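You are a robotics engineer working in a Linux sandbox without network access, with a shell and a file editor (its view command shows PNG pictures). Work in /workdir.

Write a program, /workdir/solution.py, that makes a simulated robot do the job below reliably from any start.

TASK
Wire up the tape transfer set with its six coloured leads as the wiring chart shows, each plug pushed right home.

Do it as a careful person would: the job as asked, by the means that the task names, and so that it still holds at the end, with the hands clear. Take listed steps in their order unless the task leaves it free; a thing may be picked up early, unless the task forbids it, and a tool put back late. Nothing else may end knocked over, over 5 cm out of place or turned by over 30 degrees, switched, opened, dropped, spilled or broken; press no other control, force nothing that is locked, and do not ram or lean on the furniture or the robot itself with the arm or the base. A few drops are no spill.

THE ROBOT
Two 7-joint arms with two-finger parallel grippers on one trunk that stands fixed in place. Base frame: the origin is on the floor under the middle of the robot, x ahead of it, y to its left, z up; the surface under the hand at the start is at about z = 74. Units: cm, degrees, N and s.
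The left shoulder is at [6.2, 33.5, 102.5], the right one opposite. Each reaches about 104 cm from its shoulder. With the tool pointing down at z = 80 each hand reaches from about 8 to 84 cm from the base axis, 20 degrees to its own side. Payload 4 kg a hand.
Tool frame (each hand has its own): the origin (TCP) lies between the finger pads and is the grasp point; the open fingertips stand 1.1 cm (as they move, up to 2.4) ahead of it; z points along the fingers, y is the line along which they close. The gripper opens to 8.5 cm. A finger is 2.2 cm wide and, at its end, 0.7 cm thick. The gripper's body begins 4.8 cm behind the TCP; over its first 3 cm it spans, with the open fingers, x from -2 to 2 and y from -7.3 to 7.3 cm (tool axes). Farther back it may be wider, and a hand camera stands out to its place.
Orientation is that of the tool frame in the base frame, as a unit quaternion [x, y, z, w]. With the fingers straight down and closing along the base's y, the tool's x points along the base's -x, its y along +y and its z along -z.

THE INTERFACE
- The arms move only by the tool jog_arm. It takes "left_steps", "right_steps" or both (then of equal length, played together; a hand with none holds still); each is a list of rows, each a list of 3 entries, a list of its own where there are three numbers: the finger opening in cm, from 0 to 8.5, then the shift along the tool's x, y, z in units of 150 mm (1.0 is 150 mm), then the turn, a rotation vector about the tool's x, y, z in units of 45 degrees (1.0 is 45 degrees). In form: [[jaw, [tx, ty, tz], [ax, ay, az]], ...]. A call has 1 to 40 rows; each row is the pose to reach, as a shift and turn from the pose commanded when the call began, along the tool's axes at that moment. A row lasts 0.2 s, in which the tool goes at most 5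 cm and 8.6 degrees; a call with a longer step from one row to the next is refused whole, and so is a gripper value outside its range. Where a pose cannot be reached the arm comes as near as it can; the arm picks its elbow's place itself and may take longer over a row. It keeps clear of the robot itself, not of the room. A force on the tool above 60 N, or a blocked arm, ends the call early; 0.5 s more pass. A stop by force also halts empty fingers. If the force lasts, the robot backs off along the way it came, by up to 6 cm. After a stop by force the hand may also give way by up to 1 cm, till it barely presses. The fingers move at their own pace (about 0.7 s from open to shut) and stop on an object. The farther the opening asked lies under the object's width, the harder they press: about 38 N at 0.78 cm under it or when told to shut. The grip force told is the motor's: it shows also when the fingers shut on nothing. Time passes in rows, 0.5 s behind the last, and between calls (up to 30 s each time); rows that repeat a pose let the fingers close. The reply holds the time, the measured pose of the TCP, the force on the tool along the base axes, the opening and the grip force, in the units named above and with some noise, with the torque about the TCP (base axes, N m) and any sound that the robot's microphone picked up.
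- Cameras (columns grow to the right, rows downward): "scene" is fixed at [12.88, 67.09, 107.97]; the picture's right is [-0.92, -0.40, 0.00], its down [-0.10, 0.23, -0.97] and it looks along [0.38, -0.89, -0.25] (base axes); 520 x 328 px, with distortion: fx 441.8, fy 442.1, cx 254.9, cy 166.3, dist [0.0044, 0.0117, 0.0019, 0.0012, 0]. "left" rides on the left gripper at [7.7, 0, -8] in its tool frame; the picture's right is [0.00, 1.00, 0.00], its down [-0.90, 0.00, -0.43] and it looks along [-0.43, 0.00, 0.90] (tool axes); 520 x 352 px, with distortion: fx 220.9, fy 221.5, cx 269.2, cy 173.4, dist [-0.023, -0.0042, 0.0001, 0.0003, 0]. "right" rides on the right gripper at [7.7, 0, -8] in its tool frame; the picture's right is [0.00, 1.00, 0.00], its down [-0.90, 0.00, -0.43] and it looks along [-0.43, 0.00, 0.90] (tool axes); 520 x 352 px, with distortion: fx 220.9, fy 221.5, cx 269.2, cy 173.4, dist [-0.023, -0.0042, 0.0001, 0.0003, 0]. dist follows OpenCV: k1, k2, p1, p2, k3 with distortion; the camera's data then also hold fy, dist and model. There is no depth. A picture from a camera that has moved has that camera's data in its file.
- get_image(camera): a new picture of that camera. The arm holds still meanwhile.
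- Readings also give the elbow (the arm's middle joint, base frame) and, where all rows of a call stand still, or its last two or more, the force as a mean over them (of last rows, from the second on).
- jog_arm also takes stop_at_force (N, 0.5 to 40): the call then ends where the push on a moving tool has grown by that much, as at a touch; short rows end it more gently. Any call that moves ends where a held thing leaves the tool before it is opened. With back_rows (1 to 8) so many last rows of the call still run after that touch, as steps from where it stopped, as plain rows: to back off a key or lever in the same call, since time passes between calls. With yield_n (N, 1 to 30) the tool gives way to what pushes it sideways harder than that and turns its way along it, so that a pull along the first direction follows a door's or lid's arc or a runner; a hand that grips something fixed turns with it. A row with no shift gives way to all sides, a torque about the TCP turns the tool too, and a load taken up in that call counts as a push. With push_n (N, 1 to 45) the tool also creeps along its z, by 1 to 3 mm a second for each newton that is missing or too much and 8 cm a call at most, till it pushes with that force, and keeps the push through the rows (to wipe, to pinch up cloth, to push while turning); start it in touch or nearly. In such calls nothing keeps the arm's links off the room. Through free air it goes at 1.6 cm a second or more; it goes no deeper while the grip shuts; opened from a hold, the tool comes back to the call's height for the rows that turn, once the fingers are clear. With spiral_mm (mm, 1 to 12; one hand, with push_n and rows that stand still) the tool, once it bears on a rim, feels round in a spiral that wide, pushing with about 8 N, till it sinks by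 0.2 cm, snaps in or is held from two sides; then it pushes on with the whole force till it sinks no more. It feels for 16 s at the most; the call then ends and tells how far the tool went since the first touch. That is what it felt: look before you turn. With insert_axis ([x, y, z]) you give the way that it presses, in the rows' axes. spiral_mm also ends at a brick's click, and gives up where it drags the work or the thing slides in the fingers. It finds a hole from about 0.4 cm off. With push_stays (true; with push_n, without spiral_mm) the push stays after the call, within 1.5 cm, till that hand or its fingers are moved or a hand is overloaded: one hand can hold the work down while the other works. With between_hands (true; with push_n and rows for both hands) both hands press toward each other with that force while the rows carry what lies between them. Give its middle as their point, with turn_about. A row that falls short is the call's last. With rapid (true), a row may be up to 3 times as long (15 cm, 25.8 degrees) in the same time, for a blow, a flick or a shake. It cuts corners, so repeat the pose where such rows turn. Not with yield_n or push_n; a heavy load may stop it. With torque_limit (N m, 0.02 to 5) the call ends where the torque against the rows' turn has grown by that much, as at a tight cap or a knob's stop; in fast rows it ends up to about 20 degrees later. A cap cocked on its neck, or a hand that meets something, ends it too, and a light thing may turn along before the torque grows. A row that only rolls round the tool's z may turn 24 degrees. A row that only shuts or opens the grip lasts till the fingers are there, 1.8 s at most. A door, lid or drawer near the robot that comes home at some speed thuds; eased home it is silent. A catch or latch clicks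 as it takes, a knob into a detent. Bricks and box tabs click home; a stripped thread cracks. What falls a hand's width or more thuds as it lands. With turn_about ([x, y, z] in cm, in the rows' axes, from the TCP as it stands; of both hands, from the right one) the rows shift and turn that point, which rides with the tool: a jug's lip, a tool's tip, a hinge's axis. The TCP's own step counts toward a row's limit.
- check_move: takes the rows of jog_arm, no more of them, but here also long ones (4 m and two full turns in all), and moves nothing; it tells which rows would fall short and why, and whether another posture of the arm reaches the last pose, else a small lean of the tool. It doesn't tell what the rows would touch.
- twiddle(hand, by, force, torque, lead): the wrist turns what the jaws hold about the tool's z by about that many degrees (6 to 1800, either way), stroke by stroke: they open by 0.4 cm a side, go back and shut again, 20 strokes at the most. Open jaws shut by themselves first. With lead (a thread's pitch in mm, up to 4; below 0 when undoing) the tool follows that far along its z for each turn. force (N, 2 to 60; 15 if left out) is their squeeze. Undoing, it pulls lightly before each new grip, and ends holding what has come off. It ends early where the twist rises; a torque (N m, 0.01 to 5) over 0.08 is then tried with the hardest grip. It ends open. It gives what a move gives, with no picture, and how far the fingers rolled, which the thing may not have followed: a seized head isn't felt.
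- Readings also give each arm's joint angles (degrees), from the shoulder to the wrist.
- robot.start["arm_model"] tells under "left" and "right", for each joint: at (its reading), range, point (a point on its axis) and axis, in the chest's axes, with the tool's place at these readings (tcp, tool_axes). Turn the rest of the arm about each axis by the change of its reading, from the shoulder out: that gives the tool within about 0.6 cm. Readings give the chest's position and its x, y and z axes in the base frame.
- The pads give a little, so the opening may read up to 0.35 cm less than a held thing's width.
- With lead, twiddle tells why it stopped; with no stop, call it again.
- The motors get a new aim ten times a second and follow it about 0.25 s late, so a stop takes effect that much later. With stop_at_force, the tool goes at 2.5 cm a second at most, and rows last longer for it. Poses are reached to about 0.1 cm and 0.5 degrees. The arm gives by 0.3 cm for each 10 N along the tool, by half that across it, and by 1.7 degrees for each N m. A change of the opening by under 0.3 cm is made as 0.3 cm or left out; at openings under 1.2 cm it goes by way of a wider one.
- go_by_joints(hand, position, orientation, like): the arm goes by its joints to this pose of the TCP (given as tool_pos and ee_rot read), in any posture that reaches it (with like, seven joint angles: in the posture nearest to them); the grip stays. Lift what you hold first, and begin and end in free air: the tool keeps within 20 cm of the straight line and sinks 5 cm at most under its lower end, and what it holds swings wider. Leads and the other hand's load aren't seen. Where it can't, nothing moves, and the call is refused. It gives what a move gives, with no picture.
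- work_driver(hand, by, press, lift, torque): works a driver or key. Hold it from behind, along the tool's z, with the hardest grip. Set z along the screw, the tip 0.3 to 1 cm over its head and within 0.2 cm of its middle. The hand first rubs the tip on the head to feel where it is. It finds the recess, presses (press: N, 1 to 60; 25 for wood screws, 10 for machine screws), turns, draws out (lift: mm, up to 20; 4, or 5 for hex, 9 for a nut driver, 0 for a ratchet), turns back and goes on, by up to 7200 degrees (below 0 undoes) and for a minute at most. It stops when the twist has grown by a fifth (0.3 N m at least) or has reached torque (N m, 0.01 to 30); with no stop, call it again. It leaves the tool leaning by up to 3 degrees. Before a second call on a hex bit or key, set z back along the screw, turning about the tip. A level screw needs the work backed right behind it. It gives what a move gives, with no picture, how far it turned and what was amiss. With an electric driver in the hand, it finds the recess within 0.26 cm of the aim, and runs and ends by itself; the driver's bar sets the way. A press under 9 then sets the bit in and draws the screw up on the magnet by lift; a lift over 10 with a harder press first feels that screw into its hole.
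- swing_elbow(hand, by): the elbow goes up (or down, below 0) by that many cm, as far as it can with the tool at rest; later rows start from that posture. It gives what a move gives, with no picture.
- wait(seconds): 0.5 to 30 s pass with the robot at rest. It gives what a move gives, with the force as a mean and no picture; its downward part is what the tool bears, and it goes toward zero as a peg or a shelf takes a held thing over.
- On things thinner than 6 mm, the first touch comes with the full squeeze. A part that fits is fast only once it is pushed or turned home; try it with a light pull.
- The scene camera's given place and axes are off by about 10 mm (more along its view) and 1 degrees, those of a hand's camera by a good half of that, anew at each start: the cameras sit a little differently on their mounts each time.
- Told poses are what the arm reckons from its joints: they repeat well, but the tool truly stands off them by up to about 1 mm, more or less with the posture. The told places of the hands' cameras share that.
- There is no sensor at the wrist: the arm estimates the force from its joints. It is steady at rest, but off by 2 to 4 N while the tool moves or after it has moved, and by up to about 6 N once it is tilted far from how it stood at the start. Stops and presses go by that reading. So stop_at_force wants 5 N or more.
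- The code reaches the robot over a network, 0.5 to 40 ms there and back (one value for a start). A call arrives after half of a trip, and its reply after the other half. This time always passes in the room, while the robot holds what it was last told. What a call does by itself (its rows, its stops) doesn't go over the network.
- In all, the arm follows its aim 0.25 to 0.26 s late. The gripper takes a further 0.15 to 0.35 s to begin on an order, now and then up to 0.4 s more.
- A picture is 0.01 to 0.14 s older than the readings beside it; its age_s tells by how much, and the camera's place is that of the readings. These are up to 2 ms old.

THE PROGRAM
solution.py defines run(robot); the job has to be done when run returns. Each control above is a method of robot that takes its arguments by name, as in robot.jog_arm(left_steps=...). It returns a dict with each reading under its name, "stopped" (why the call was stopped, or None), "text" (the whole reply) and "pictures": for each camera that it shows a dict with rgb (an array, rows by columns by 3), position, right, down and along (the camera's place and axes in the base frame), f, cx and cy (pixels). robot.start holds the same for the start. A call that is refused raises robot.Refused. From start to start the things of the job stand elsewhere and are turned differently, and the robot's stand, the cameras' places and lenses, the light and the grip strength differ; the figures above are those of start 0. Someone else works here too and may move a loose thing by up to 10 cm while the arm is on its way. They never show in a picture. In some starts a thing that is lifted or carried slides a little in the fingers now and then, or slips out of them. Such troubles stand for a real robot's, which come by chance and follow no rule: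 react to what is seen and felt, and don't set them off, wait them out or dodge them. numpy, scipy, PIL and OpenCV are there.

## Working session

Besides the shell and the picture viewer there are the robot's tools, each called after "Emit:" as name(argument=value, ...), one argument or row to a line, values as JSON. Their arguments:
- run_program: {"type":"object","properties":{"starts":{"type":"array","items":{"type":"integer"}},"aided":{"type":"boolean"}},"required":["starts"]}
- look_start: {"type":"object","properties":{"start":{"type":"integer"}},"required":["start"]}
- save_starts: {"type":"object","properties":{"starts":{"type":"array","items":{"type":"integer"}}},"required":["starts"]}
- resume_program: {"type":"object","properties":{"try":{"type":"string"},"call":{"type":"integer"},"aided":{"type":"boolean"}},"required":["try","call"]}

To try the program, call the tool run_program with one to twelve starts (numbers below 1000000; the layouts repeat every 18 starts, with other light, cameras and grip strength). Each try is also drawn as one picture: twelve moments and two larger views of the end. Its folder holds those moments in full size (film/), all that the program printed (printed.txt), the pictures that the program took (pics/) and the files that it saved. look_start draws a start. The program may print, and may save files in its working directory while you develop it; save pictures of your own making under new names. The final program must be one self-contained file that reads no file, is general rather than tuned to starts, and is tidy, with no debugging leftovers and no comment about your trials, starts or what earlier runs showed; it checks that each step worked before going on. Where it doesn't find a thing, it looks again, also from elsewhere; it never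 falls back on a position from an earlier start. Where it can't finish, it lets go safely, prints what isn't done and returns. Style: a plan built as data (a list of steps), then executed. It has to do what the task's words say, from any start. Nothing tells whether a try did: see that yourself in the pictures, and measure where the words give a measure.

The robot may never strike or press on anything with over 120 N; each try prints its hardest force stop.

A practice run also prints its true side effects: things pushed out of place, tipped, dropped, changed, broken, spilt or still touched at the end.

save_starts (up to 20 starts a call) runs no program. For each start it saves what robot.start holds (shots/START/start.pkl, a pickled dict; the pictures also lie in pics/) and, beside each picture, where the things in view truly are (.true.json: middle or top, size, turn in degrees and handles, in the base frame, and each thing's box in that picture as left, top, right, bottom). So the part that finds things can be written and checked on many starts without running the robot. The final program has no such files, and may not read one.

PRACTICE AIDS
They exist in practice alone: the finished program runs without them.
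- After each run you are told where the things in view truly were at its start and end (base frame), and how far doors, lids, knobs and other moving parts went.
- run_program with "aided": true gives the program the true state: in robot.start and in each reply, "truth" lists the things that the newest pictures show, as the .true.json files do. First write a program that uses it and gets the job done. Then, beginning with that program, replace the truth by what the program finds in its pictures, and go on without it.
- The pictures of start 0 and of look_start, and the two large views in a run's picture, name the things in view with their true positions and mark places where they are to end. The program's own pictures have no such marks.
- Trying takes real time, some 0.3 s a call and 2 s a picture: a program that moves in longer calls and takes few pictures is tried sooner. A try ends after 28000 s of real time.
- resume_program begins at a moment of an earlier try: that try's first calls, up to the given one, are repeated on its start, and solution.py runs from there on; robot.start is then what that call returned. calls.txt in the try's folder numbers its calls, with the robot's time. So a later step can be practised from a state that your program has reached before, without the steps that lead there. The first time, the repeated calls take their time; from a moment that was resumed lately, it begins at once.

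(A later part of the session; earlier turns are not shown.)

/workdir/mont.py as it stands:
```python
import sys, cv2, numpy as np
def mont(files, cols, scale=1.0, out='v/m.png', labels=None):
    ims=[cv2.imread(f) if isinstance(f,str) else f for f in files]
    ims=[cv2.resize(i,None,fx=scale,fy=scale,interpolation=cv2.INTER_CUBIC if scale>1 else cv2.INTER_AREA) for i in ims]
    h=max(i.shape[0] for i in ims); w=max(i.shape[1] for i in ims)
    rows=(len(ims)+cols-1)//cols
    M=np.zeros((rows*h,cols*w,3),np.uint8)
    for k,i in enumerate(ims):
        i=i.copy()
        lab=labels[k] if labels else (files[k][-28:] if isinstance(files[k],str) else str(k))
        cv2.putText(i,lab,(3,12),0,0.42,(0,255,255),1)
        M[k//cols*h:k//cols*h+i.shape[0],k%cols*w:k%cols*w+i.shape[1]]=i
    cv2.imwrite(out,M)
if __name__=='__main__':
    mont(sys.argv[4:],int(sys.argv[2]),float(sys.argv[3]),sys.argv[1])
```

```bash
cd /workdir && cat src/d_arm.py dev.py; cat shifts.py tshow.py tv.py raw.py sum.sh | cut -c1-200
```

```text
# ---------------------------------------------------------------- moving

def between(poses, step, turn):
    """The poses along straight lines through the given ones, without the first."""
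    path = []
    for start, end in zip(poses, poses[1:]):
        way = end - start
        count = max(1, int(np.ceil(max(np.linalg.norm(way[:3]) / step, np.linalg.norm(way[3:]) / turn))))
        path += [start + way * (k + 1) / count for k in range(count)]
    return path


@lru_cache(maxsize=None)
def gripper_hull(opening):
    """Points on the outside of the gripper, its camera and the wrist, in the tool frame."""
    points = [corner for part in ATTACHMENTS for corner in grid(*part).reshape(-1, 3)]
    for back in np.r_[OUTLINE[:, 0], 2.3, np.arange(4.2, 8.7, 0.45), 13.0, 20.0]:
        depth, width, share = (np.interp(back, OUTLINE[:, 0], column) for column in OUTLINE[:, 1:].T)
        width += share * opening
        corner = 1.0 if back < 10 else 0.72
        rim = [(0, 1), (0, -1), (1, 0), (-1, 0)] + list(corner * grid([-1, 1], [-1, 1]).reshape(-1, 2))
        points += [(a * depth, b * width, FINGER_REACH - back) for a, b in rim]
    return np.array(points)


def hits(pose, opening, plugged=(), margin=0.3):
    """Whether the hand would touch one of the boxes, or a plug in one of the given sockets."""
    x, y, z = (gripper_hull(opening) @ tool_axes(*pose[3:]).T + pose[:3]).T
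    blocks = [(0.0, box.right - 1, box.left + 1, TABLE + box.height) for box in BOXES.values()]
    blocks += [(-5.0, SOCKETS[name].y - 1.5, SOCKETS[name].y + 1.5, TABLE + SOCKET_HEIGHT + 0.6)
               for name in plugged]
    return any(((x > front - margin) & (y > right) & (y < left) & (z < top + margin)).any()
               for front, right, left, top in blocks)


class Arm:
    """One arm, commanded by poses of the bench frame."""

    def __init__(self, robot, bench, hand):
        self.robot, self.bench, self.hand, self.side = robot, bench, hand, SIDE[hand]
        self.shoulder = SHOULDER * [1, self.side, 1]
        self.reply = robot.start
        self.mount = np.zeros(6)
        self.opening = min(self.width(), 8.5)
        self.aim = self.tool()
        self.heading = 0.0  # the last one ordered; those of poses count on from it, past half a turn
        self.parked = False

    def tool(self):
        """The measured place and axes of the tool in the base frame."""
        return (np.array(self.reply[self.hand + "_tool_pos"]),
                Rotation.from_quat(self.reply[self.hand + "_ee_rot"]).as_matrix())

    def width(self):
        return self.reply[self.hand + "_width"]

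    def force(self):
        return np.array(self.reply[self.hand + "_force"]) @ self.bench.axes

    def heard(self, sound):
        return any(sound in line for line in self.reply["text"].splitlines() if "heard" in line)

    def wrap(self, yaw):
        """The heading within the range that this wrist turns through."""
        return near_angle(yaw, 115 * self.side)

    def in_bench(self, tool):
        yaw, pitch, roll = tool_angles(self.bench.axes.T @ tool[1])
        return np.r_[self.bench.from_base(tool[0]), near_angle(yaw, self.heading), pitch, roll]

    def in_base(self, pose):
        return self.bench.to_base(pose[:3]), self.bench.axes @ tool_axes(*pose[3:])

    def commanded(self):
        return self.in_bench(self.aim)

    def measured(self):
        return self.in_bench(self.tool())

    def bearing(self, point):
        """The heading from the shoulder to a point."""
        way = np.asarray(point)[:2] - self.bench.from_base(self.shoulder)[:2]
        return np.degrees(np.arctan2(way[1], way[0]))

    def easy_yaw(self, point):
        """The heading nearest to straight ahead that leaves the wrist some room to turn."""
        return self.side * max(0.0, self.side * self.bearing(point) - 10)

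    def reaches(self, pose):
        position, axes = self.in_base(pose)
        wrist = position - WRIST_BACK * axes[:, 2] - self.shoulder
        return (ARM_SPAN[0] < np.linalg.norm(wrist) < ARM_SPAN[1] and np.hypot(*wrist[:2]) > 12
                and self.side * (pose[3] - self.bearing(pose)) > -40)

    def eased(self, pose):
        """The pose, leaned just so far that the wrist is neither too near nor too far for the arm."""
        position, axes = self.in_base(pose)
        way = position - self.shoulder
        span = np.linalg.norm(way - WRIST_BACK * axes[:, 2])
        wanted = np.clip(span, ARM_SPAN[0] - 1, ARM_SPAN[1] + 1)
        if span == wanted:
            return pose
        hinge = np.sign(wanted - span) * np.array([-way[1], way[0], 0.0]) / np.hypot(*way[:2])
        leans = Rotation.from_rotvec(np.outer(np.arange(0, 40, 0.25), hinge), degrees=True)
        spans = np.linalg.norm(way - WRIST_BACK * leans.apply(axes[:, 2]), axis=1)
        leaned = self.in_bench((position, leans[np.abs(spans - wanted).argmin()].as_matrix() @ axes))
        return np.r_[pose[:3], near_angle(leaned[3], pose[3]), leaned[4:]]

    def path(self, ways, step, turn):
        """The poses that lead from the first of the ways through the others, eased where need be."""
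        return between([ways[0], *map(self.eased, between(ways, step, turn))], step + 0.01, turn + 0.01)

    def move(self, *poses, opening=None, step=4.0, turn=7.5, hold=1, **options):
        """Goes through the poses in straight lines. False if it was stopped or fell short."""
        if opening is not None:
            self.opening = opening
        path = self.path([self.commanded(), *(poses or [self.commanded()])], step, turn)
        path += path[-1:] * hold
        self.parked = False
        for first in range(0, len(path), 20):
            origin, axes = self.aim
            aims = [self.in_base(pose) for pose in path[first:first + 20]]
            self.heading = path[first + len(aims) - 1][3]
            rows = [[self.opening, list((position - origin) @ axes / 15),
                     list(Rotation.from_matrix(axes.T @ frame).as_rotvec(degrees=True) / 45)]
                    for position, frame in aims]
            self.reply = self.robot.jog_arm(**{self.hand + "_steps": rows}, **options)
            self.aim = aims[-1]
            miss = self.measured() - self.commanded()
            if (self.reply["stopped"] or np.abs(miss[3:]).max() > 8
                    or np.linalg.norm(miss[:3]) > 0.6 + 0.1 * np.linalg.norm(self.force())):
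                self.aim = self.tool()
                return False
        return True

    def settle(self, pose):
        """Trims the pose in free air until the readings agree with it."""
        for _ in range(3):
            miss = self.measured() - pose
            if np.abs(miss[:3]).max() < 0.055 and np.abs(miss[3:]).max() < 0.4:
                break
            self.aim = self.tool()
            self.move(pose, step=1.0, hold=1)

    def travel(self, pose, opening=None, plugged=()):
        """Goes to a pose, as high on the way as the boxes demand."""
        start = self.commanded()
        widest = max(self.width(), opening or 0.0)
        for height in (83.0, 86.0, 90.0, 94.0, 99.0):
            ways = [np.r_[end[:2], max(end[2], height), end[3:]] for end in (start, pose)]
            path = self.path(ways, 2.0, 8.0)[:-1]
            if not any(hits(way, widest, plugged, 0.0) for way in path):
                break
        return self.move(*ways, pose, opening=opening)

    def park(self):
        """Takes the empty hand high up to its own side, in a posture with room in every joint."""
        if self.parked:
            return
        if self.commanded()[2] < 99:
            self.move(shifted(self.commanded(), z=100 - self.commanded()[2]))
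        position, axes = np.array([38.0, 43.0 * self.side, 107.0]), tool_axes(35.0 * self.side)
        try:
            self.reply = self.robot.go_by_joints(
                hand=self.hand, position=list(position), like=[-17, 15, 0, 90, 0, 75, 160],
                orientation=list(Rotation.from_matrix(axes).as_quat()))
            self.aim, self.heading = self.tool(), 35.0 * self.side
        except self.robot.Refused:
            self.move(np.r_[self.bench.from_base(position), 35.0 * self.side, 0.0, 0.0])
        self.parked = True

    def look(self):
        picture = self.robot.get_image(camera=self.hand)["pictures"][self.hand]
        return View(picture, self.hand, self.tool(), self.width(), self.mount)


# ================= development harness
import sys, os, pickle, time, traceback
np.set_printoptions(precision=2, suppress=True, linewidth=220)
CAP = 2300
DEV = dict(n=0, truth={}, t0=time.time())
LOG = open('out.txt', 'w', buffering=1)
def log(*a): print(*a, file=LOG)
def _truth(r):
    T = r.get('truth')
    if T: DEV['last_truth'] = T
_move = Arm.move
def move(self, *poses, **kw):
    ok = _move(self, *poses, **kw); r = self.reply
    w = self.eased(poses[-1]) if poses else self.commanded()
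    ex = [l for l in r['text'].split('\n') if not l.startswith(('left', 'right', 'chest', 'time_s'))]
    log('   ', self.hand[0], sys._getframe(1).f_code.co_name, '' if ok else 'FAIL', w, 'e', (self.measured()-w), 'F', self.force().round(1), 'w', self.width(),
        'q', np.round(r[self.hand+'_joint angles']).astype(int) if not ok else '', ' '.join(ex), 't', r['time_s'])
    return ok
Arm.move = move
_park = Arm.park
def park(self):
    was = self.parked; _park(self); r = self.reply
    if not was: log('   ', self.hand[0], 'parked', self.measured(), np.round(r[self.hand+'_joint angles']).astype(int), r['stopped'] or '', 't', r['time_s'])
Arm.park = park
def look(self):
    r = self.robot.get_image(camera=self.hand); _truth(r)
    v = View(r['pictures'][self.hand], self.hand, self.tool(), self.width(), self.mount)
    f = sys._getframe(1); name = DEV.get('tag') or f.f_code.co_name
    pickle.dump(dict(picture=v.picture, hand=self.hand, tool=self.tool(), opening=self.width(), mount=self.mount.copy(),
                     bench=(*self.bench.origin[:2], self.bench.yaw), socket_y=dict(self.bench.socket_y), truth=r.get('truth'), t=self.reply['time_s']), open('snap_%03d_%s.pkl' % (DEV['n'], name), 'wb'))
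    log('  LOOK', DEV['n'], name); DEV['n'] += 1
    return v
Arm.look = look
def short(x):
    if isinstance(x, (list, tuple)) and not hasattr(x, '_fields'): return '[' + ', '.join(short(y) for y in x[:5]) + ']'
    if isinstance(x, Sight): return short(x.plug)
    if hasattr(x, '_fields'): return type(x).__name__ + '(' + ', '.join(short(y) for y in x) + ')'
    if isinstance(x, (float, np.floating)): return '%.2f' % x
    if isinstance(x, np.ndarray): return str(x) if x.size < 9 else 'arr%s' % (x.shape,)
    if isinstance(x, Arm): return x.hand
    if isinstance(x, (str, int, bool, np.bool_, type(None))): return str(x)
    if isinstance(x, View): return 'view'
    return '.'
def traced(f):
    def g(*a, **k):
        r = f(*a, **k); log(' ', f.__name__, short(a), '->', short(r)); return r
    return g
for _n in ('find_row', 'adjust', 'find_fingertip', 'calibrate', 'find_plugs', 'fit_plug', 'socket_offset'):
    if _n in globals(): globals()[_n] = traced(globals()[_n])
def method(cls, name, pre=False):
    f = getattr(cls, name)
    def g(self, *a, **k):
        if pre: log('>>', name, short(a))
        r = f(self, *a, **k); log(' <' if pre else '  ', name, short(a), '->', short(r)); return r
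    g.__name__ = name; setattr(cls, name, g)
for _n in ('locate', 'shift', 'rake', 'plug_with', 'tug', 'insert'): method(Job, _n, True)
for _n in ('loose_plugs', 'carrying_grip', 'cord_grip', 'laying_pose', 'hover', 'take', 'push_home', 'shows_plug'): method(Job, _n)
method(TableMap, 'hindrance')
_push = Job.push_home
def push_home(self, arm, *a):
    DEV['tag'] = 'held'; arm.look(); DEV['tag'] = None
    return _push(self, arm, *a)
Job.push_home = push_home
def _step(s):
    def g(job, n, *a):
        DEV['job'] = job
        t = max(x.reply['time_s'] for x in job.arms.values()); assert t < CAP, 'cap'; log('\nSTEP', s.action.__name__, *a, 'n=%d' % n, 't', t)
        r = s.action(job, n, *a); log('DONE' if r else 'AGAIN', s.action.__name__, *a, n, 'took %.0f' % (max(x.reply['time_s'] for x in job.arms.values()) - t)); return r
    g.__name__ = s.action.__name__
    return s._replace(action=g)
PLAN[:] = [_step(s) for s in PLAN]
_run = run
def run(robot):
    try: _run(robot)
    except Exception: log(traceback.format_exc()); print('CRASH', traceback.format_exc()[-300:])
    log('real', time.time() - DEV['t0'])
import re,sys,glob
for d in sorted(glob.glob('runs/%s*'%sys.argv[1])):
    if d[-2:] in sys.argv[2:]: continue
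    seq={}
    for b in open(d+'/out.txt').read().split('\nSTEP ')[1:]:
        h=b.split('\n')[0].split(); key=' '.join(h[:-3]); n=h[-3][2:]
        if h[0] not in('plug_in','pull_aside','draw_out','confirm'): continue
        loc=re.search(r'< locate .*-> (.*)',b); loc=loc and loc.group(1)
        if not loc: continue
        m=re.search(r'\[\s*(\S+)\s+(\S+)\s*\], (\S+), (\S+)\)',loc); s='%s:'%n+('(%.0f,%.0f,%.0f)'%tuple(float(x) for x in m.groups()[:3]) if m else 'None')
        hi=re.search(r'hindrance.*-> (\w+)',b); s+=hi.group(1)[0] if hi else ''
        t=re.search(r'take \[Grip.*, (\S+)\), \.\] -> (\w+)',b)
        if re.search('< tug.*True',b): s+='Tug'+('' if not t else t.group(2)[0])
        elif re.search('< rake.*True',b): s+='Rake'
        elif not t and re.search(r'hover.*-> None',b): s+='Aim-'
        elif t: s+=(('F' if 'pinch_flat' in b else 'P') if re.search('< insert.*True',b) else 'C' if t.group(1)=='0.45' else 'B')+('+' if t.group(2)=='True' else '-')
        if '< plug_with' in b and not re.search(r'push_home.*True',b): s+='PUSH-' if 'push_home' in b else 'LOST-'
        seq.setdefault(key,[]).append(s)
    for k,v in seq.items():
        real=[x for x in v if x[-1] not in 'ncm)']
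        if len(real)>(2 if k[:4]=='plug' else 1) or any('-' in re.sub(r'\(.*?\)','',x) or 'None' in x or 'Rake' in x or 'Tug' in x for x in v): print(d.split('start')[1],k.replace('plug_in ',''),*v)
# tshow.py RUN 'step regex' ... : the close look of each attempt
from t0 import *
import re
ims=[];lab=[]
for run,pat in zip(sys.argv[1::2],sys.argv[2::2]):
    for b in open('runs/%s/out.txt'%run).read().split('\nSTEP ')[1:]:
        h=b.split('\n')[0]
        if not re.search(pat,h): continue
        m=re.search(r'< locate .*-> Plug\(\w+, \[\s*(\S+)\s+(\S+)\s*\], (\S+), (\S+)\)',b)
        if not m: continue
        x,y,yaw,sc=map(float,m.groups()); s=b[:m.start()]
        k=max(s.rfind('%.2f'%x+' '),s.rfind(m.group(1)+' ')); n=re.findall(r'LOOK (\d+)',s[:k] if k>0 else s)[-1]
        v=views('runs/%s/snap_%03d*'%(run,int(n)))[0]
        def draw(im,px,m):
            cv2.circle(im,px((x,y)),3,(255,0,255),-1)
            t=re.search(r'laying_pose.*-> \[\s*(\S+)\s+(\S+)',b)
            if t: cv2.arrowedLine(im,px((x,y)),px((float(t.group(1)),float(t.group(2)))),(0,0,0),1)
        im=show(v,(x,y),(12,13),1,draw=draw); ims.append(im[:,:im.shape[1]//2]); lab.append(run[-2:]+' '+' '.join(h.split()[1:-2])+' L'+n)
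mont(ims,6,1,'v/m.png',lab)
from t0 import *
# tv.py RUN x y n n n ...
run=sys.argv[1]; x,y=map(float,sys.argv[2:4]); ims=[];lab=[]
for n in sys.argv[4:]:
    v=views('runs/%s/snap_%03d*'%(run,int(n)))[0]; ims.append(show(v,(x,y),(6,8),2)); lab.append(v.tag)
mont(ims,2,1,'v/m.png',lab)
from t0 import *
# raw.py RUN n n n : raw pictures
ims=[];lab=[]
for run,n in zip(sys.argv[1::2],sys.argv[2::2]):
    v=views('runs/%s/snap_%03d*'%(run,int(n)))[0]; ims.append(cv2.resize(bgr(255*(v.picture['rgb']/255)**.8),None,fx=1.5,fy=1.5,interpolation=cv2.INTER_CUBIC)); lab.append(v.tag)
mont(ims,2,1,'v/m.png',lab)
#!/bin/bash
# sum.sh RUN 'regex' [width] : the log of the steps whose header matches
awk -v p="$2" '/^STEP/{on=($0~p)} on' runs/$1/out.txt | grep -v "^    [lr] \(travel\|settle\|pinch\|let_go\|park\|take\|push_home\)  \|parked\|^$\|>> locate\|>> shift\|>> rake\|>> plug_with\|>> insert
```

```bash
cd /workdir && python3 shifts.py 022 | cut -c1-420; python3 tshow.py 022_start319 'grey left|blue left|draw_out (grey|blue)' 2>&1 | tail -3
```

```text
307 grey left 0:(-13,-30,116)c 1:(-13,-30,116)cB+ 2:(-20,-26,117)cB+ 3:(-26,-21,119)mC+ 4:(-26,-11,129)nP+
307 green right 0:(-20,-35,118)m 1:(-14,-16,-29)mC+ 2:(-18,-39,-57)nP+PUSH- 3:(-2,-46,-7)nC+ 4:(-2,-46,-9)nRake 5:(-5,-47,-20)nP+
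308 pull_aside grey 0:(-4,-56,89)n 1:(-4,-56,88)nRake 2:(-4,-56,-96)nTugT 3:NoneTugT 4:(-4,-56,-96)nRake 5:(-11,-56,-86)cB+ 6:(-8,-74,-89)
308 draw_out yellow 0:(-2,3,87)n 1:(-2,3,87)nRake 2:(-12,3,88)
308 red left 0:(-13,6,88)c 1:(-13,6,88)cB- 2:(-13,6,86)cC+ 3:(-17,-1,96)nP+
308 draw_out grey 0:(-4,-26,82)n 1:(-4,-26,83)nRake 2:(-13,-26,90)
308 blue left 0:(-15,-30,96)m 1:(-15,-30,90)mC+ 2:(-16,-35,67)nP- 3:(-16,-35,69)nF+
309 pull_aside grey 0:(-5,-50,-90)n 1:(-5,-50,-90)nRake 2:(-12,-50,-89)cB+ 3:(-18,-76,-103)
313 yellow right 0:(-21,-40,-99)c 1:(-21,-40,-99)cB+ 2:(-16,-38,-81)cB+ 3:(-19,-37,-94)nP+
313 grey left 0:(-8,-28,85)m 1:(-8,-28,84)mC+ 2:(-18,-28,76)cB+ 3:(-22,-25,92)nP+
314 grey left 0:(-9,-28,84)c 1:(-9,-28,84)cAim- 2:(-9,-28,85)cC+ 3:(-12,-27,62)cB+ 4:(-14,-24,78)nP+
316 pull_aside grey 0:(-4,-51,-93)n 1:(-4,-51,-94)nRake 2:(-13,-51,-99)cB+ 3:(-7,-74,-84)
316 blue left 0:(-14,-28,89)m 1:(-14,-28,89)mTugT 2:(-15,-35,79)cB+ 3:(-20,-31,95)nP+
317 pull_aside grey 0:(-7,-50,-95)c 1:NoneTugT 2:(-7,-44,-83)cB+ 3:(-14,-66,-99)nB+ 4:(-17,-76,-100)
317 white right 0:None 1:(-30,-34,-96)nAim- 2:(-30,-34,-96)nF- 3:NoneTugT 4:(-30,-34,-96)nB+ 5:(-28,-35,-94)nC+ 6:NoneTugT 7:NoneTugT 8:(-22,-36,-79)nAim- 9:(-22,-36,-79)nAim- 10:(-22,-36,-79)nAim- 11:(-22,-36,-80)nC+ 12:(-22,-27,-65)nAim- 13:(-22,-27,-65)nAim- 14:(-22,-27,-65)nAim- 15:(-22,-27,-65)nC+
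317 draw_out blue 0:(-3,-29,78)n 1:(-3,-29,78)nRake 2:(-12,-29,84)
317 blue left 0:(-12,-29,84)m 1:(-12,-29,84)mC+ 2:(-12,-31,66)mC+ 3:(-11,-32,44)cB- 4:(-8,-30,24)mP+
317 confirm white right 0:(-19,-27,-53)nAim- 1:(-19,-27,-52)nAim- 2:(-19,-27,-53)nAim- 3:(-19,-27,-53)nC+ 4:(-21,-24,-59)nAim- 5:(-21,-24,-60)nAim- 6:(-21,-24,-59)nAim- 7:(-21,-24,-60)nC+ 8:(-25,-25,-62)nP+
318 draw_out yellow 0:(-5,7,90)n 1:(-5,7,90)nRake 2:(-13,7,90)
318 yellow right 0:(-3,-36,-61)n 1:(-3,-36,-61)nC- 2:(-3,-36,-59)nRake 3:(-3,-36,-57)nTugT 4:(-12,-31,-53)cP+LOST- 5:(-4,-17,0)mRake 6:(-3,-17,2)mTugT 7:(-11,-17,-2)cB+ 8:(-12,-17,-21)cRake 9:(-15,-16,-6)cP+
318 blue left 0:(-15,-26,98)m 1:(-15,-26,98)mTugF 2:(-15,-26,98)mRake 3:(-15,-25,94)mC+ 4:(-13,-26,109)nP+
318 grey left 0:(-18,-25,115)m 1:(-17,-24,126)mC- 2:(-17,-24,124)mTugT 3:(-20,-29,134)nP+
319 yellow right 0:(-11,-42,-76)c 1:(-11,-42,-77)cB+ 2:(-15,-39,-95)cB+ 3:(-18,-37,-106)nP+
319 blue left 0:(-16,-17,107)c 1:(-16,-17,107)cAim- 2:(-16,-17,107)cC+ 3:(-17,-25,110)mC+ 4:(-21,-42,96)mP- 5:(-22,-42,95)mC+ 6:(-7,-79,-8)nP+
319 grey left 0:(-12,-18,75)m 1:(-18,-26,92)mTugT 2:(-17,-31,86)mTugT 3:(-17,-37,75)mTugT 4:(-20,-42,-120)mAim- 5:(-20,-42,68)mC+ 6:(-20,-41,89)mTugT 7:(-22,-46,-105)mTugT 8:(-23,-50,88)mTugT 9:(-22,-53,80)mTugT 10:(-18,-56,52)mC+ 11:(-17,-53,77)nRake 12:(-19,-54,56)cTugT 13:(-20,-58,54)mTugT 14:(-20,-57,51)mC+ 15:(-21,-57,43)cC+
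319 grey right 0:None 1:NoneTugT 2:NoneTugT 3:NoneTugT 4:NoneTugT 5:(-21,-84,-51)nP+
319 blue right 0:(-23,-55,111)m 1:(-23,-52,132)cB- 2:(-21,-51,126)nB- 3:(-21,-51,121)nRake 4:(-25,-50,139)cB- 5:(-25,-49,140)mTugT
320 pull_aside grey 0:(-3,-51,-85)c 1:(-3,-51,-86)nRake 2:(-13,-51,-97)cB+ 3:(-7,-72,100)
322 blue left 0:(-8,-29,81)m 1:(-9,-29,81)mRake 2:(-12,-29,81)mC+ 3:(-10,-35,92)mC+ 4:(-13,-37,58)nP+
322 grey left 0:(-11,-28,91)m 1:(-14,-35,57)mTugT 2:(-17,-40,72)cB+ 3:(-22,-37,89)nP+
```

View /workdir/v/m.png

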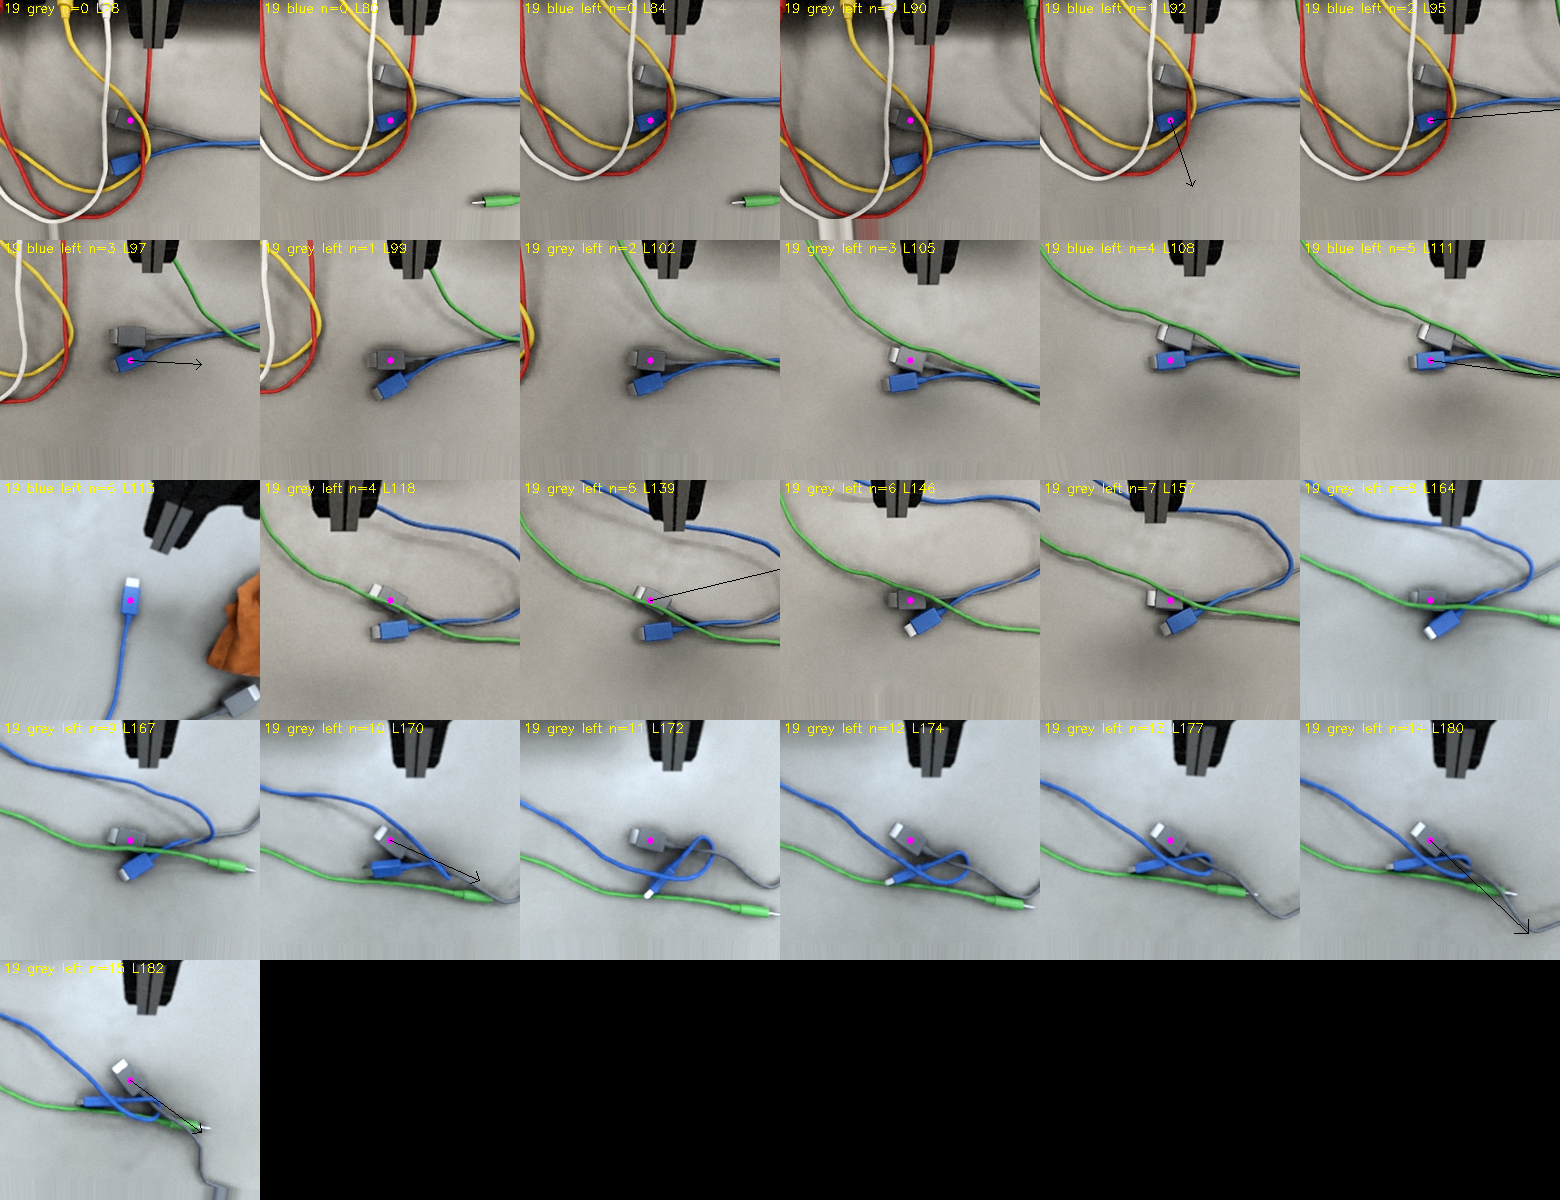

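```bash
cd /workdir && grep -n "^STEP\|< locate\|laying_pose\| drag \|take \[" runs/022_start319/out.txt | head -50 | cut -c1-220
```

```text
2:STEP find_sockets n=0 t 0.0
59:STEP pull_aside grey n=0 t 66.4
67: < locate [0, grey, right] -> Plug(grey, [ -9.77 -51.25], -98.16, 0.92)
72:   laying_pose [Plug(grey, [ -9.77 -51.25], -98.16, 0.92), Grip(right, [ -9.73 -50.95  76.4  -98.16   0.     0.  ], 3.00, 2.00, 1.10), [-12.00, -76.00]] -> [-12.96 -73.7   76.4  -98.16   0.     0.  ]
84:   take [Grip(right, [ -9.76 -50.93  76.4  -99.89   0.     0.  ], 3.00, 2.00, 1.10), .] -> True
85:    r drag  [-12.96 -73.7   78.9  -98.16   0.     0.  ] e [-0.06  0.01 -0.11 -0.13 -0.09  0.07] F [ 0.4  0.9 -1. ] w 2.0 q   t 99.8
93:STEP pull_aside blue n=0 t 105.8
101: < locate [0, blue, right] -> Plug(blue, [ -2.01 -70.19], -62.94, 1.00)
106:   laying_pose [Plug(blue, [ -2.01 -70.19], -62.94, 1.00), Grip(right, [ -2.15 -69.92  76.4  -62.94   0.     0.  ], 2.65, 1.65, 0.80), [-12.00, -76.00]] -> [ -8.98 -76.7   76.4  -92.94   0.     0.  ]
120:   take [Grip(right, [ -2.14 -69.84  76.4  -62.77   0.     0.  ], 2.65, 1.65, 0.80), .] -> True
121:    r drag  [ -8.98 -76.7   78.9  -92.94   0.     0.  ] e [ 0.07 -0.04 -0.1  -0.08 -0.17  0.32] F [ 1.1 -0.4 -0.6] w 1.66 q   t 135.0
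129:STEP pull_aside green n=0 t 140.8
137: < locate [0, green, right] -> Plug(green, [-22.19 -60.29], -87.54, 0.99)
142:   laying_pose [Plug(green, [-22.19 -60.29], -87.54, 0.99), Grip(right, [-22.2  -59.99  76.4  -87.54   0.     0.  ], 2.00, 1.00, 1.00), [-22.19, -76.00]] -> [-22.01 -75.7   76.4  -87.54   0.     0.  ]
154:   take [Grip(right, [-22.19 -59.79  76.4  -87.48   0.     0.  ], 2.00, 1.00, 1.00), .] -> True
155:    r drag  [-22.01 -75.7   78.9  -87.54   0.     0.  ] e [ 0.04 -0.02  0.06  0.12  0.32 -0.01] F [-0.1  1.7  0.2] w 1.0 q   t 169.9
163:STEP pull_aside grey n=1 t 175.7
171: < locate [1, grey, right] -> Plug(grey, [-13.4  -76.53], -85.25, 0.82)
174:STEP pull_aside blue n=1 t 180.9
182: < locate [1, blue, right] -> Plug(blue, [ -9.01 -77.03], -94.11, 1.00)
185:STEP pull_aside green n=1 t 185.6
193: < locate [1, green, right] -> Plug(green, [-22.03 -76.2 ], -88.47, 0.99)
196:STEP draw_out red n=0 t 190.3
206: < locate [0, red, left] -> Plug(red, [-18.16   2.92], 89.59, 1.00)
209:STEP draw_out white n=0 t 199.3
217: < locate [0, white, left] -> Plug(white, [-25.69   2.22], 95.64, 0.95)
220:STEP draw_out yellow n=0 t 204.0
228: < locate [0, yellow, left] -> Plug(yellow, [-9.35 -4.23], 86.69, 1.00)
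231:STEP plug_in red left n=0 t 208.8
239: < locate [0, red, left] -> Plug(red, [-18.16   2.92], 89.61, 0.99)
253:   take [Grip(left, [-18.24   2.28  76.53  89.32   8.     0.  ], 2.20, 1.20, 1.20), .] -> True
279:STEP plug_in white left n=0 t 254.7
287: < locate [0, white, left] -> Plug(white, [-25.6    2.17], 95.22, 0.96)
303:   take [Grip(left, [-25.59   1.53  76.53  94.59   8.     0.  ], 2.20, 1.20, 1.20), .] -> True
326:STEP plug_in yellow left n=0 t 299.1
334: < locate [0, yellow, left] -> Plug(yellow, [-9.37 -4.22], 87.16, 0.71)
338:STEP plug_in yellow left n=1 t 303.4
346: < locate [1, yellow, left] -> Plug(yellow, [-9.37 -4.22], 86.39, 0.71)
351:   laying_pose [Plug(yellow, [-9.37 -4.22], 86.39, 0.71), Grip(left, [ -9.74 -10.11  76.4   86.39   0.     0.  ], 1.50, 0.45, 0.45), [-9.37 -4.22]] -> [-11.37  -7.11  76.4   86.39   0.     0.  ]
361:   take [Grip(left, [ -9.74 -10.11  76.4   86.39   0.     0.  ], 1.50, 0.45, 0.45), .] -> True
362:    l drag  [-11.37  -7.11  78.9   86.39   0.     0.  ] e [ 0.   -0.03  0.01 -0.13  0.24  0.09] F [-0.7 -0.8  0. ] w 0.33 q   t 325.2
370:STEP plug_in yellow left n=2 t 330.9
378: < locate [2, yellow, left] -> Plug(yellow, [-10.93  -1.16], 85.09, 1.00)
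392:   take [Grip(left, [-11.04  -1.78  76.53  85.06   8.     0.  ], 2.20, 1.20, 1.20), .] -> True
417:STEP plug_in yellow right n=0 t 376.2
427: < locate [0, yellow, right] -> Plug(yellow, [-10.7  -42.39], -76.29, 0.99)
431:STEP plug_in white right n=0 t 384.7
439: < locate [0, white, right] -> Plug(white, [-21.71 -38.91], -84.30, 1.00)
443:STEP plug_in red right n=0 t 389.3
451: < locate [0, red, right] -> Plug(red, [-18.96 -39.19], -78.77, 0.99)
```

```bash
cd /workdir && cat t0.py | cut -c1-220; ls runs/022_start319/snap_0[0-3]* | xargs -n1 basename | tr '\n' ' '
```

```text
import sys,glob,pickle,time
exec(''.join(open(f).read() for f in sorted(glob.glob('src/*.py'))))
np.set_printoptions(precision=2,suppress=True,linewidth=200)
from mont import mont
def load(f):
    r=pickle.load(open(f,'rb')); v=View(r['picture'],r['hand'],r['tool'],r['opening'],r['mount']); v.bench=Bench(*r['bench']); v.bench.socket_y=r['socket_y']
    v.truth=r['truth']; v.file=f; v.name=f.split('/')[-1][9:-4]; v.tag=f.split('start')[-1].replace('/snap','')[:-4]; return v
def views(pat): return [load(f) for f in sorted(glob.glob(pat))]
def bgr(rgb): return np.clip(rgb[...,::-1],0,255).astype(np.uint8).copy()
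def true_plugs(v,col):
    return [(v.bench.from_base(np.array(t['centre'])),t['yaw']+90-v.bench.yaw,t.get('tilt')) for t in v.truth or [] if t['name']==col+' plug']
PAL=dict(yellow=(0,220,255),white=(255,255,255),red=(0,0,255),green=(0,200,0),grey=(255,0,255),blue=(255,100,0))
def show(v,centre,half=(7,12),scale=2,m=None,draw=None):
    m=m or TableMap(v,v.bench)
    P=grid(centre[0]+np.arange(half[0],-half[0],-.1/scale),centre[1]+np.arange(half[1],-half[1],-.1/scale),[74.5])[:,:,0]
    im=bgr(255*(v.colours(v.bench.to_base(P))/255)**.8)
    L=np.clip(sum(m.at(m.levels[c],P[...,:2])[...,None]*PAL[c] for c in PAL)+40*(1-m.at(m.seen,P[...,:2]))[...,None],0,255).astype(np.uint8)
    px=lambda p:(int((centre[1]+half[1]-p[1])*10*scale),int((centre[0]+half[0]-p[0])*10*scale))
    if draw: draw(im,px,m)
    return np.hstack([im,L])
snap_000_views_from.pkl snap_001_views_from.pkl snap_002_views_from.pkl snap_003_views_from.pkl snap_004_views_from.pkl snap_005_views_from.pkl snap_006_views_from.pkl snap_007_views_from.pkl snap_008_views_from.pkl snap_009_views_from.pkl snap_010_views_from.pkl snap_011_views_from.pkl snap_012_views_from.pkl snap_013_views_from.pkl snap_014_map_from.pkl snap_015_map_from.pkl snap_016_hover.pkl snap_017_map_from.pkl snap_018_map_from.pkl snap_019_hover.pkl snap_020_map_from.pkl snap_021_map_from.pkl snap_022_hover.pkl snap_023_map_from.pkl snap_024_map_from.pkl snap_025_map_from.pkl snap_026_map_from.pkl snap_027_map_from.pkl snap_028_map_from.pkl snap_029_map_from.pkl snap_030_map_from.pkl snap_031_map_from.pkl snap_032_map_from.pkl snap_033_map_from.pkl snap_034_map_from.pkl snap_035_map_from.pkl snap_036_map_from.pkl snap_037_hover.pkl snap_038_held.pkl snap_039_map_from.pkl 
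```

```bash
cd /workdir && python3 raw.py 022_start319 14 022_start319 17 022_start319 23 022_start319 33 022_start319 77 022_start319 96 2>&1 | tail -3
```

```text
(no output)
```

View /workdir/v/m.png

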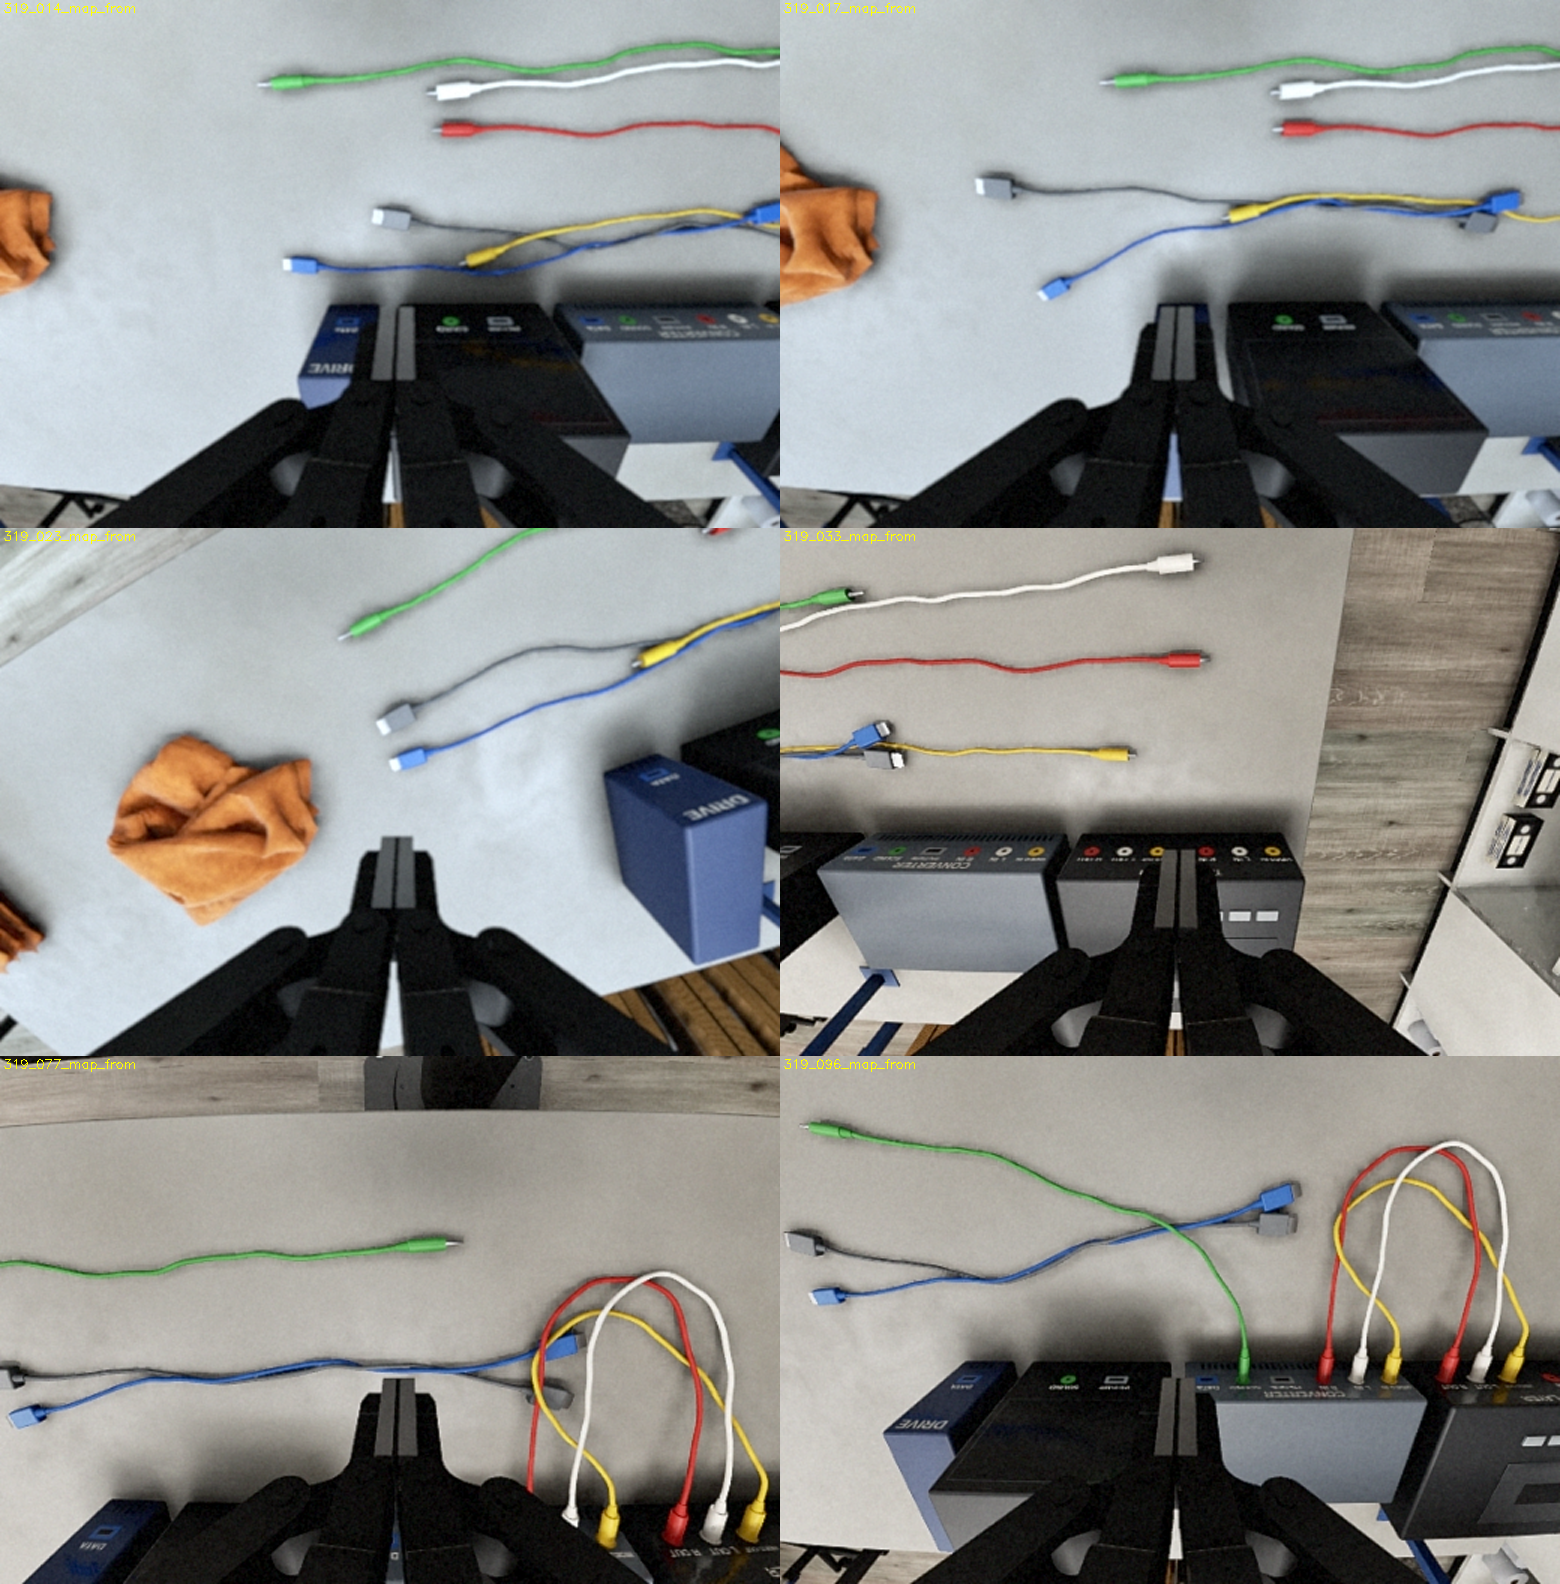

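```bash
cd /workdir && awk '/^STEP/{on=($0~/white right/)} on' runs/022_start317/out.txt | grep "^STEP\|LOOK.*hover\|< locate\| hover \[" | cut -c1-170 | head -40
```

```text
STEP plug_in white right n=0 t 520.6
 < locate [0, white, right] -> None
STEP plug_in white right n=1 t 638.1
 < locate [1, white, right] -> Plug(white, [-30.28 -33.91], -95.88, 0.98)
  LOOK 96 hover
   hover [Grip(right, [-30.21 -33.28  76.53 -95.88   8.     0.  ], 2.20, 1.20, 1.20), Plug(white, [-30.28 -33.91], -95.88, 0.98)] -> None
STEP plug_in white right n=2 t 649.6
 < locate [2, white, right] -> Plug(white, [-30.3  -33.85], -95.77, 0.63)
  LOOK 100 hover
   hover [Grip(right, [-30.23 -33.21  76.53 -95.77   8.     0.  ], 2.20, 1.20, 1.20), Plug(white, [-30.3  -33.85], -95.77, 0.63)] -> Grip(right, [-30.18 -33.18  76.53 -95
STEP plug_in white right n=3 t 674.9
   hover [Grip(right, [-14.4  -5.9  76.4  20.    0.    0. ], 1.50, 0.45, 0.45)] -> Grip(right, [-14.4  -5.9  76.4  20.    0.    0. ], 1.50, 0.45, 0.45)
 < locate [3, white, right] -> None
STEP plug_in white right n=4 t 783.1
 < locate [4, white, right] -> Plug(white, [-30.35 -33.9 ], -95.95, 0.59)
  LOOK 122 hover
   hover [Grip(right, [-30.32 -33.6   76.4  -95.95   0.     0.  ], 2.20, 1.20, 1.20), Plug(white, [-30.35 -33.9 ], -95.95, 0.59)] -> Grip(right, [-30.24 -33.61  76.4  -95
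STEP plug_in white right n=5 t 815.4
 < locate [5, white, right] -> Plug(white, [-28.12 -34.9 ], -94.49, 0.99)
   hover [Grip(right, [-27.66 -29.02  76.4  -98.49   0.     0.  ], 1.50, 0.45, 0.45), None] -> Grip(right, [-27.66 -29.02  76.4  -98.49   0.     0.  ], 1.50, 0.45, 0.45)
STEP plug_in white right n=6 t 848.5
   hover [Grip(right, [-17.1  -6.5  76.4  30.    0.    0. ], 1.50, 0.45, 0.45)] -> Grip(right, [-17.1  -6.5  76.4  30.    0.    0. ], 1.50, 0.45, 0.45)
 < locate [6, white, right] -> None
STEP plug_in white right n=7 t 947.1
   hover [Grip(right, [-17.7  -7.1  76.4  30.    0.    0. ], 1.50, 0.45, 0.45)] -> Grip(right, [-17.7  -7.1  76.4  30.    0.    0. ], 1.50, 0.45, 0.45)
 < locate [7, white, right] -> None
STEP plug_in white right n=8 t 1046.7
 < locate [8, white, right] -> Plug(white, [-22.4  -35.74], -78.72, 0.60)
  LOOK 167 hover
   hover [Grip(right, [-22.52 -35.12  76.53 -78.72   8.     0.  ], 2.20, 1.20, 1.20), Plug(white, [-22.4  -35.74], -78.72, 0.60)] -> None
STEP plug_in white right n=9 t 1073.0
 < locate [9, white, right] -> Plug(white, [-22.43 -35.7 ], -79.05, 0.71)
  LOOK 174 hover
   hover [Grip(right, [-22.55 -35.08  76.53 -79.05   8.     0.  ], 2.20, 1.20, 1.20), Plug(white, [-22.43 -35.7 ], -79.05, 0.71)] -> None
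STEP plug_in white right n=10 t 1094.5
 < locate [10, white, right] -> Plug(white, [-22.4 -35.7], -78.73, 0.55)
  LOOK 192 hover
   hover [Grip(right, [-22.46 -35.41  76.4  -78.73   0.     0.  ], 2.20, 1.20, 1.20), Plug(white, [-22.4 -35.7], -78.73, 0.55)] -> None
STEP plug_in white right n=11 t 1179.2
 < locate [11, white, right] -> Plug(white, [-22.4  -35.72], -79.95, 0.87)
```

```bash
cd /workdir && python3 tv.py 022_start317 -30 -33 70 71 95 96 && cp v/m.png v/a.png && python3 tv.py 022_start317 -22 -35 166 167 173 174 && cp v/m.png v/b.png && python3 raw.py 022_start317 70 022_start317 96 022_start317 166 022_start317 167 && python3 -c "
import cv2,numpy as np
a,b=cv2.imread('v/a.png'),cv2.imread('v/b.png'); cv2.imwrite('v/a.png',np.vstack([a,b]))"
```

```text
(no output)
```

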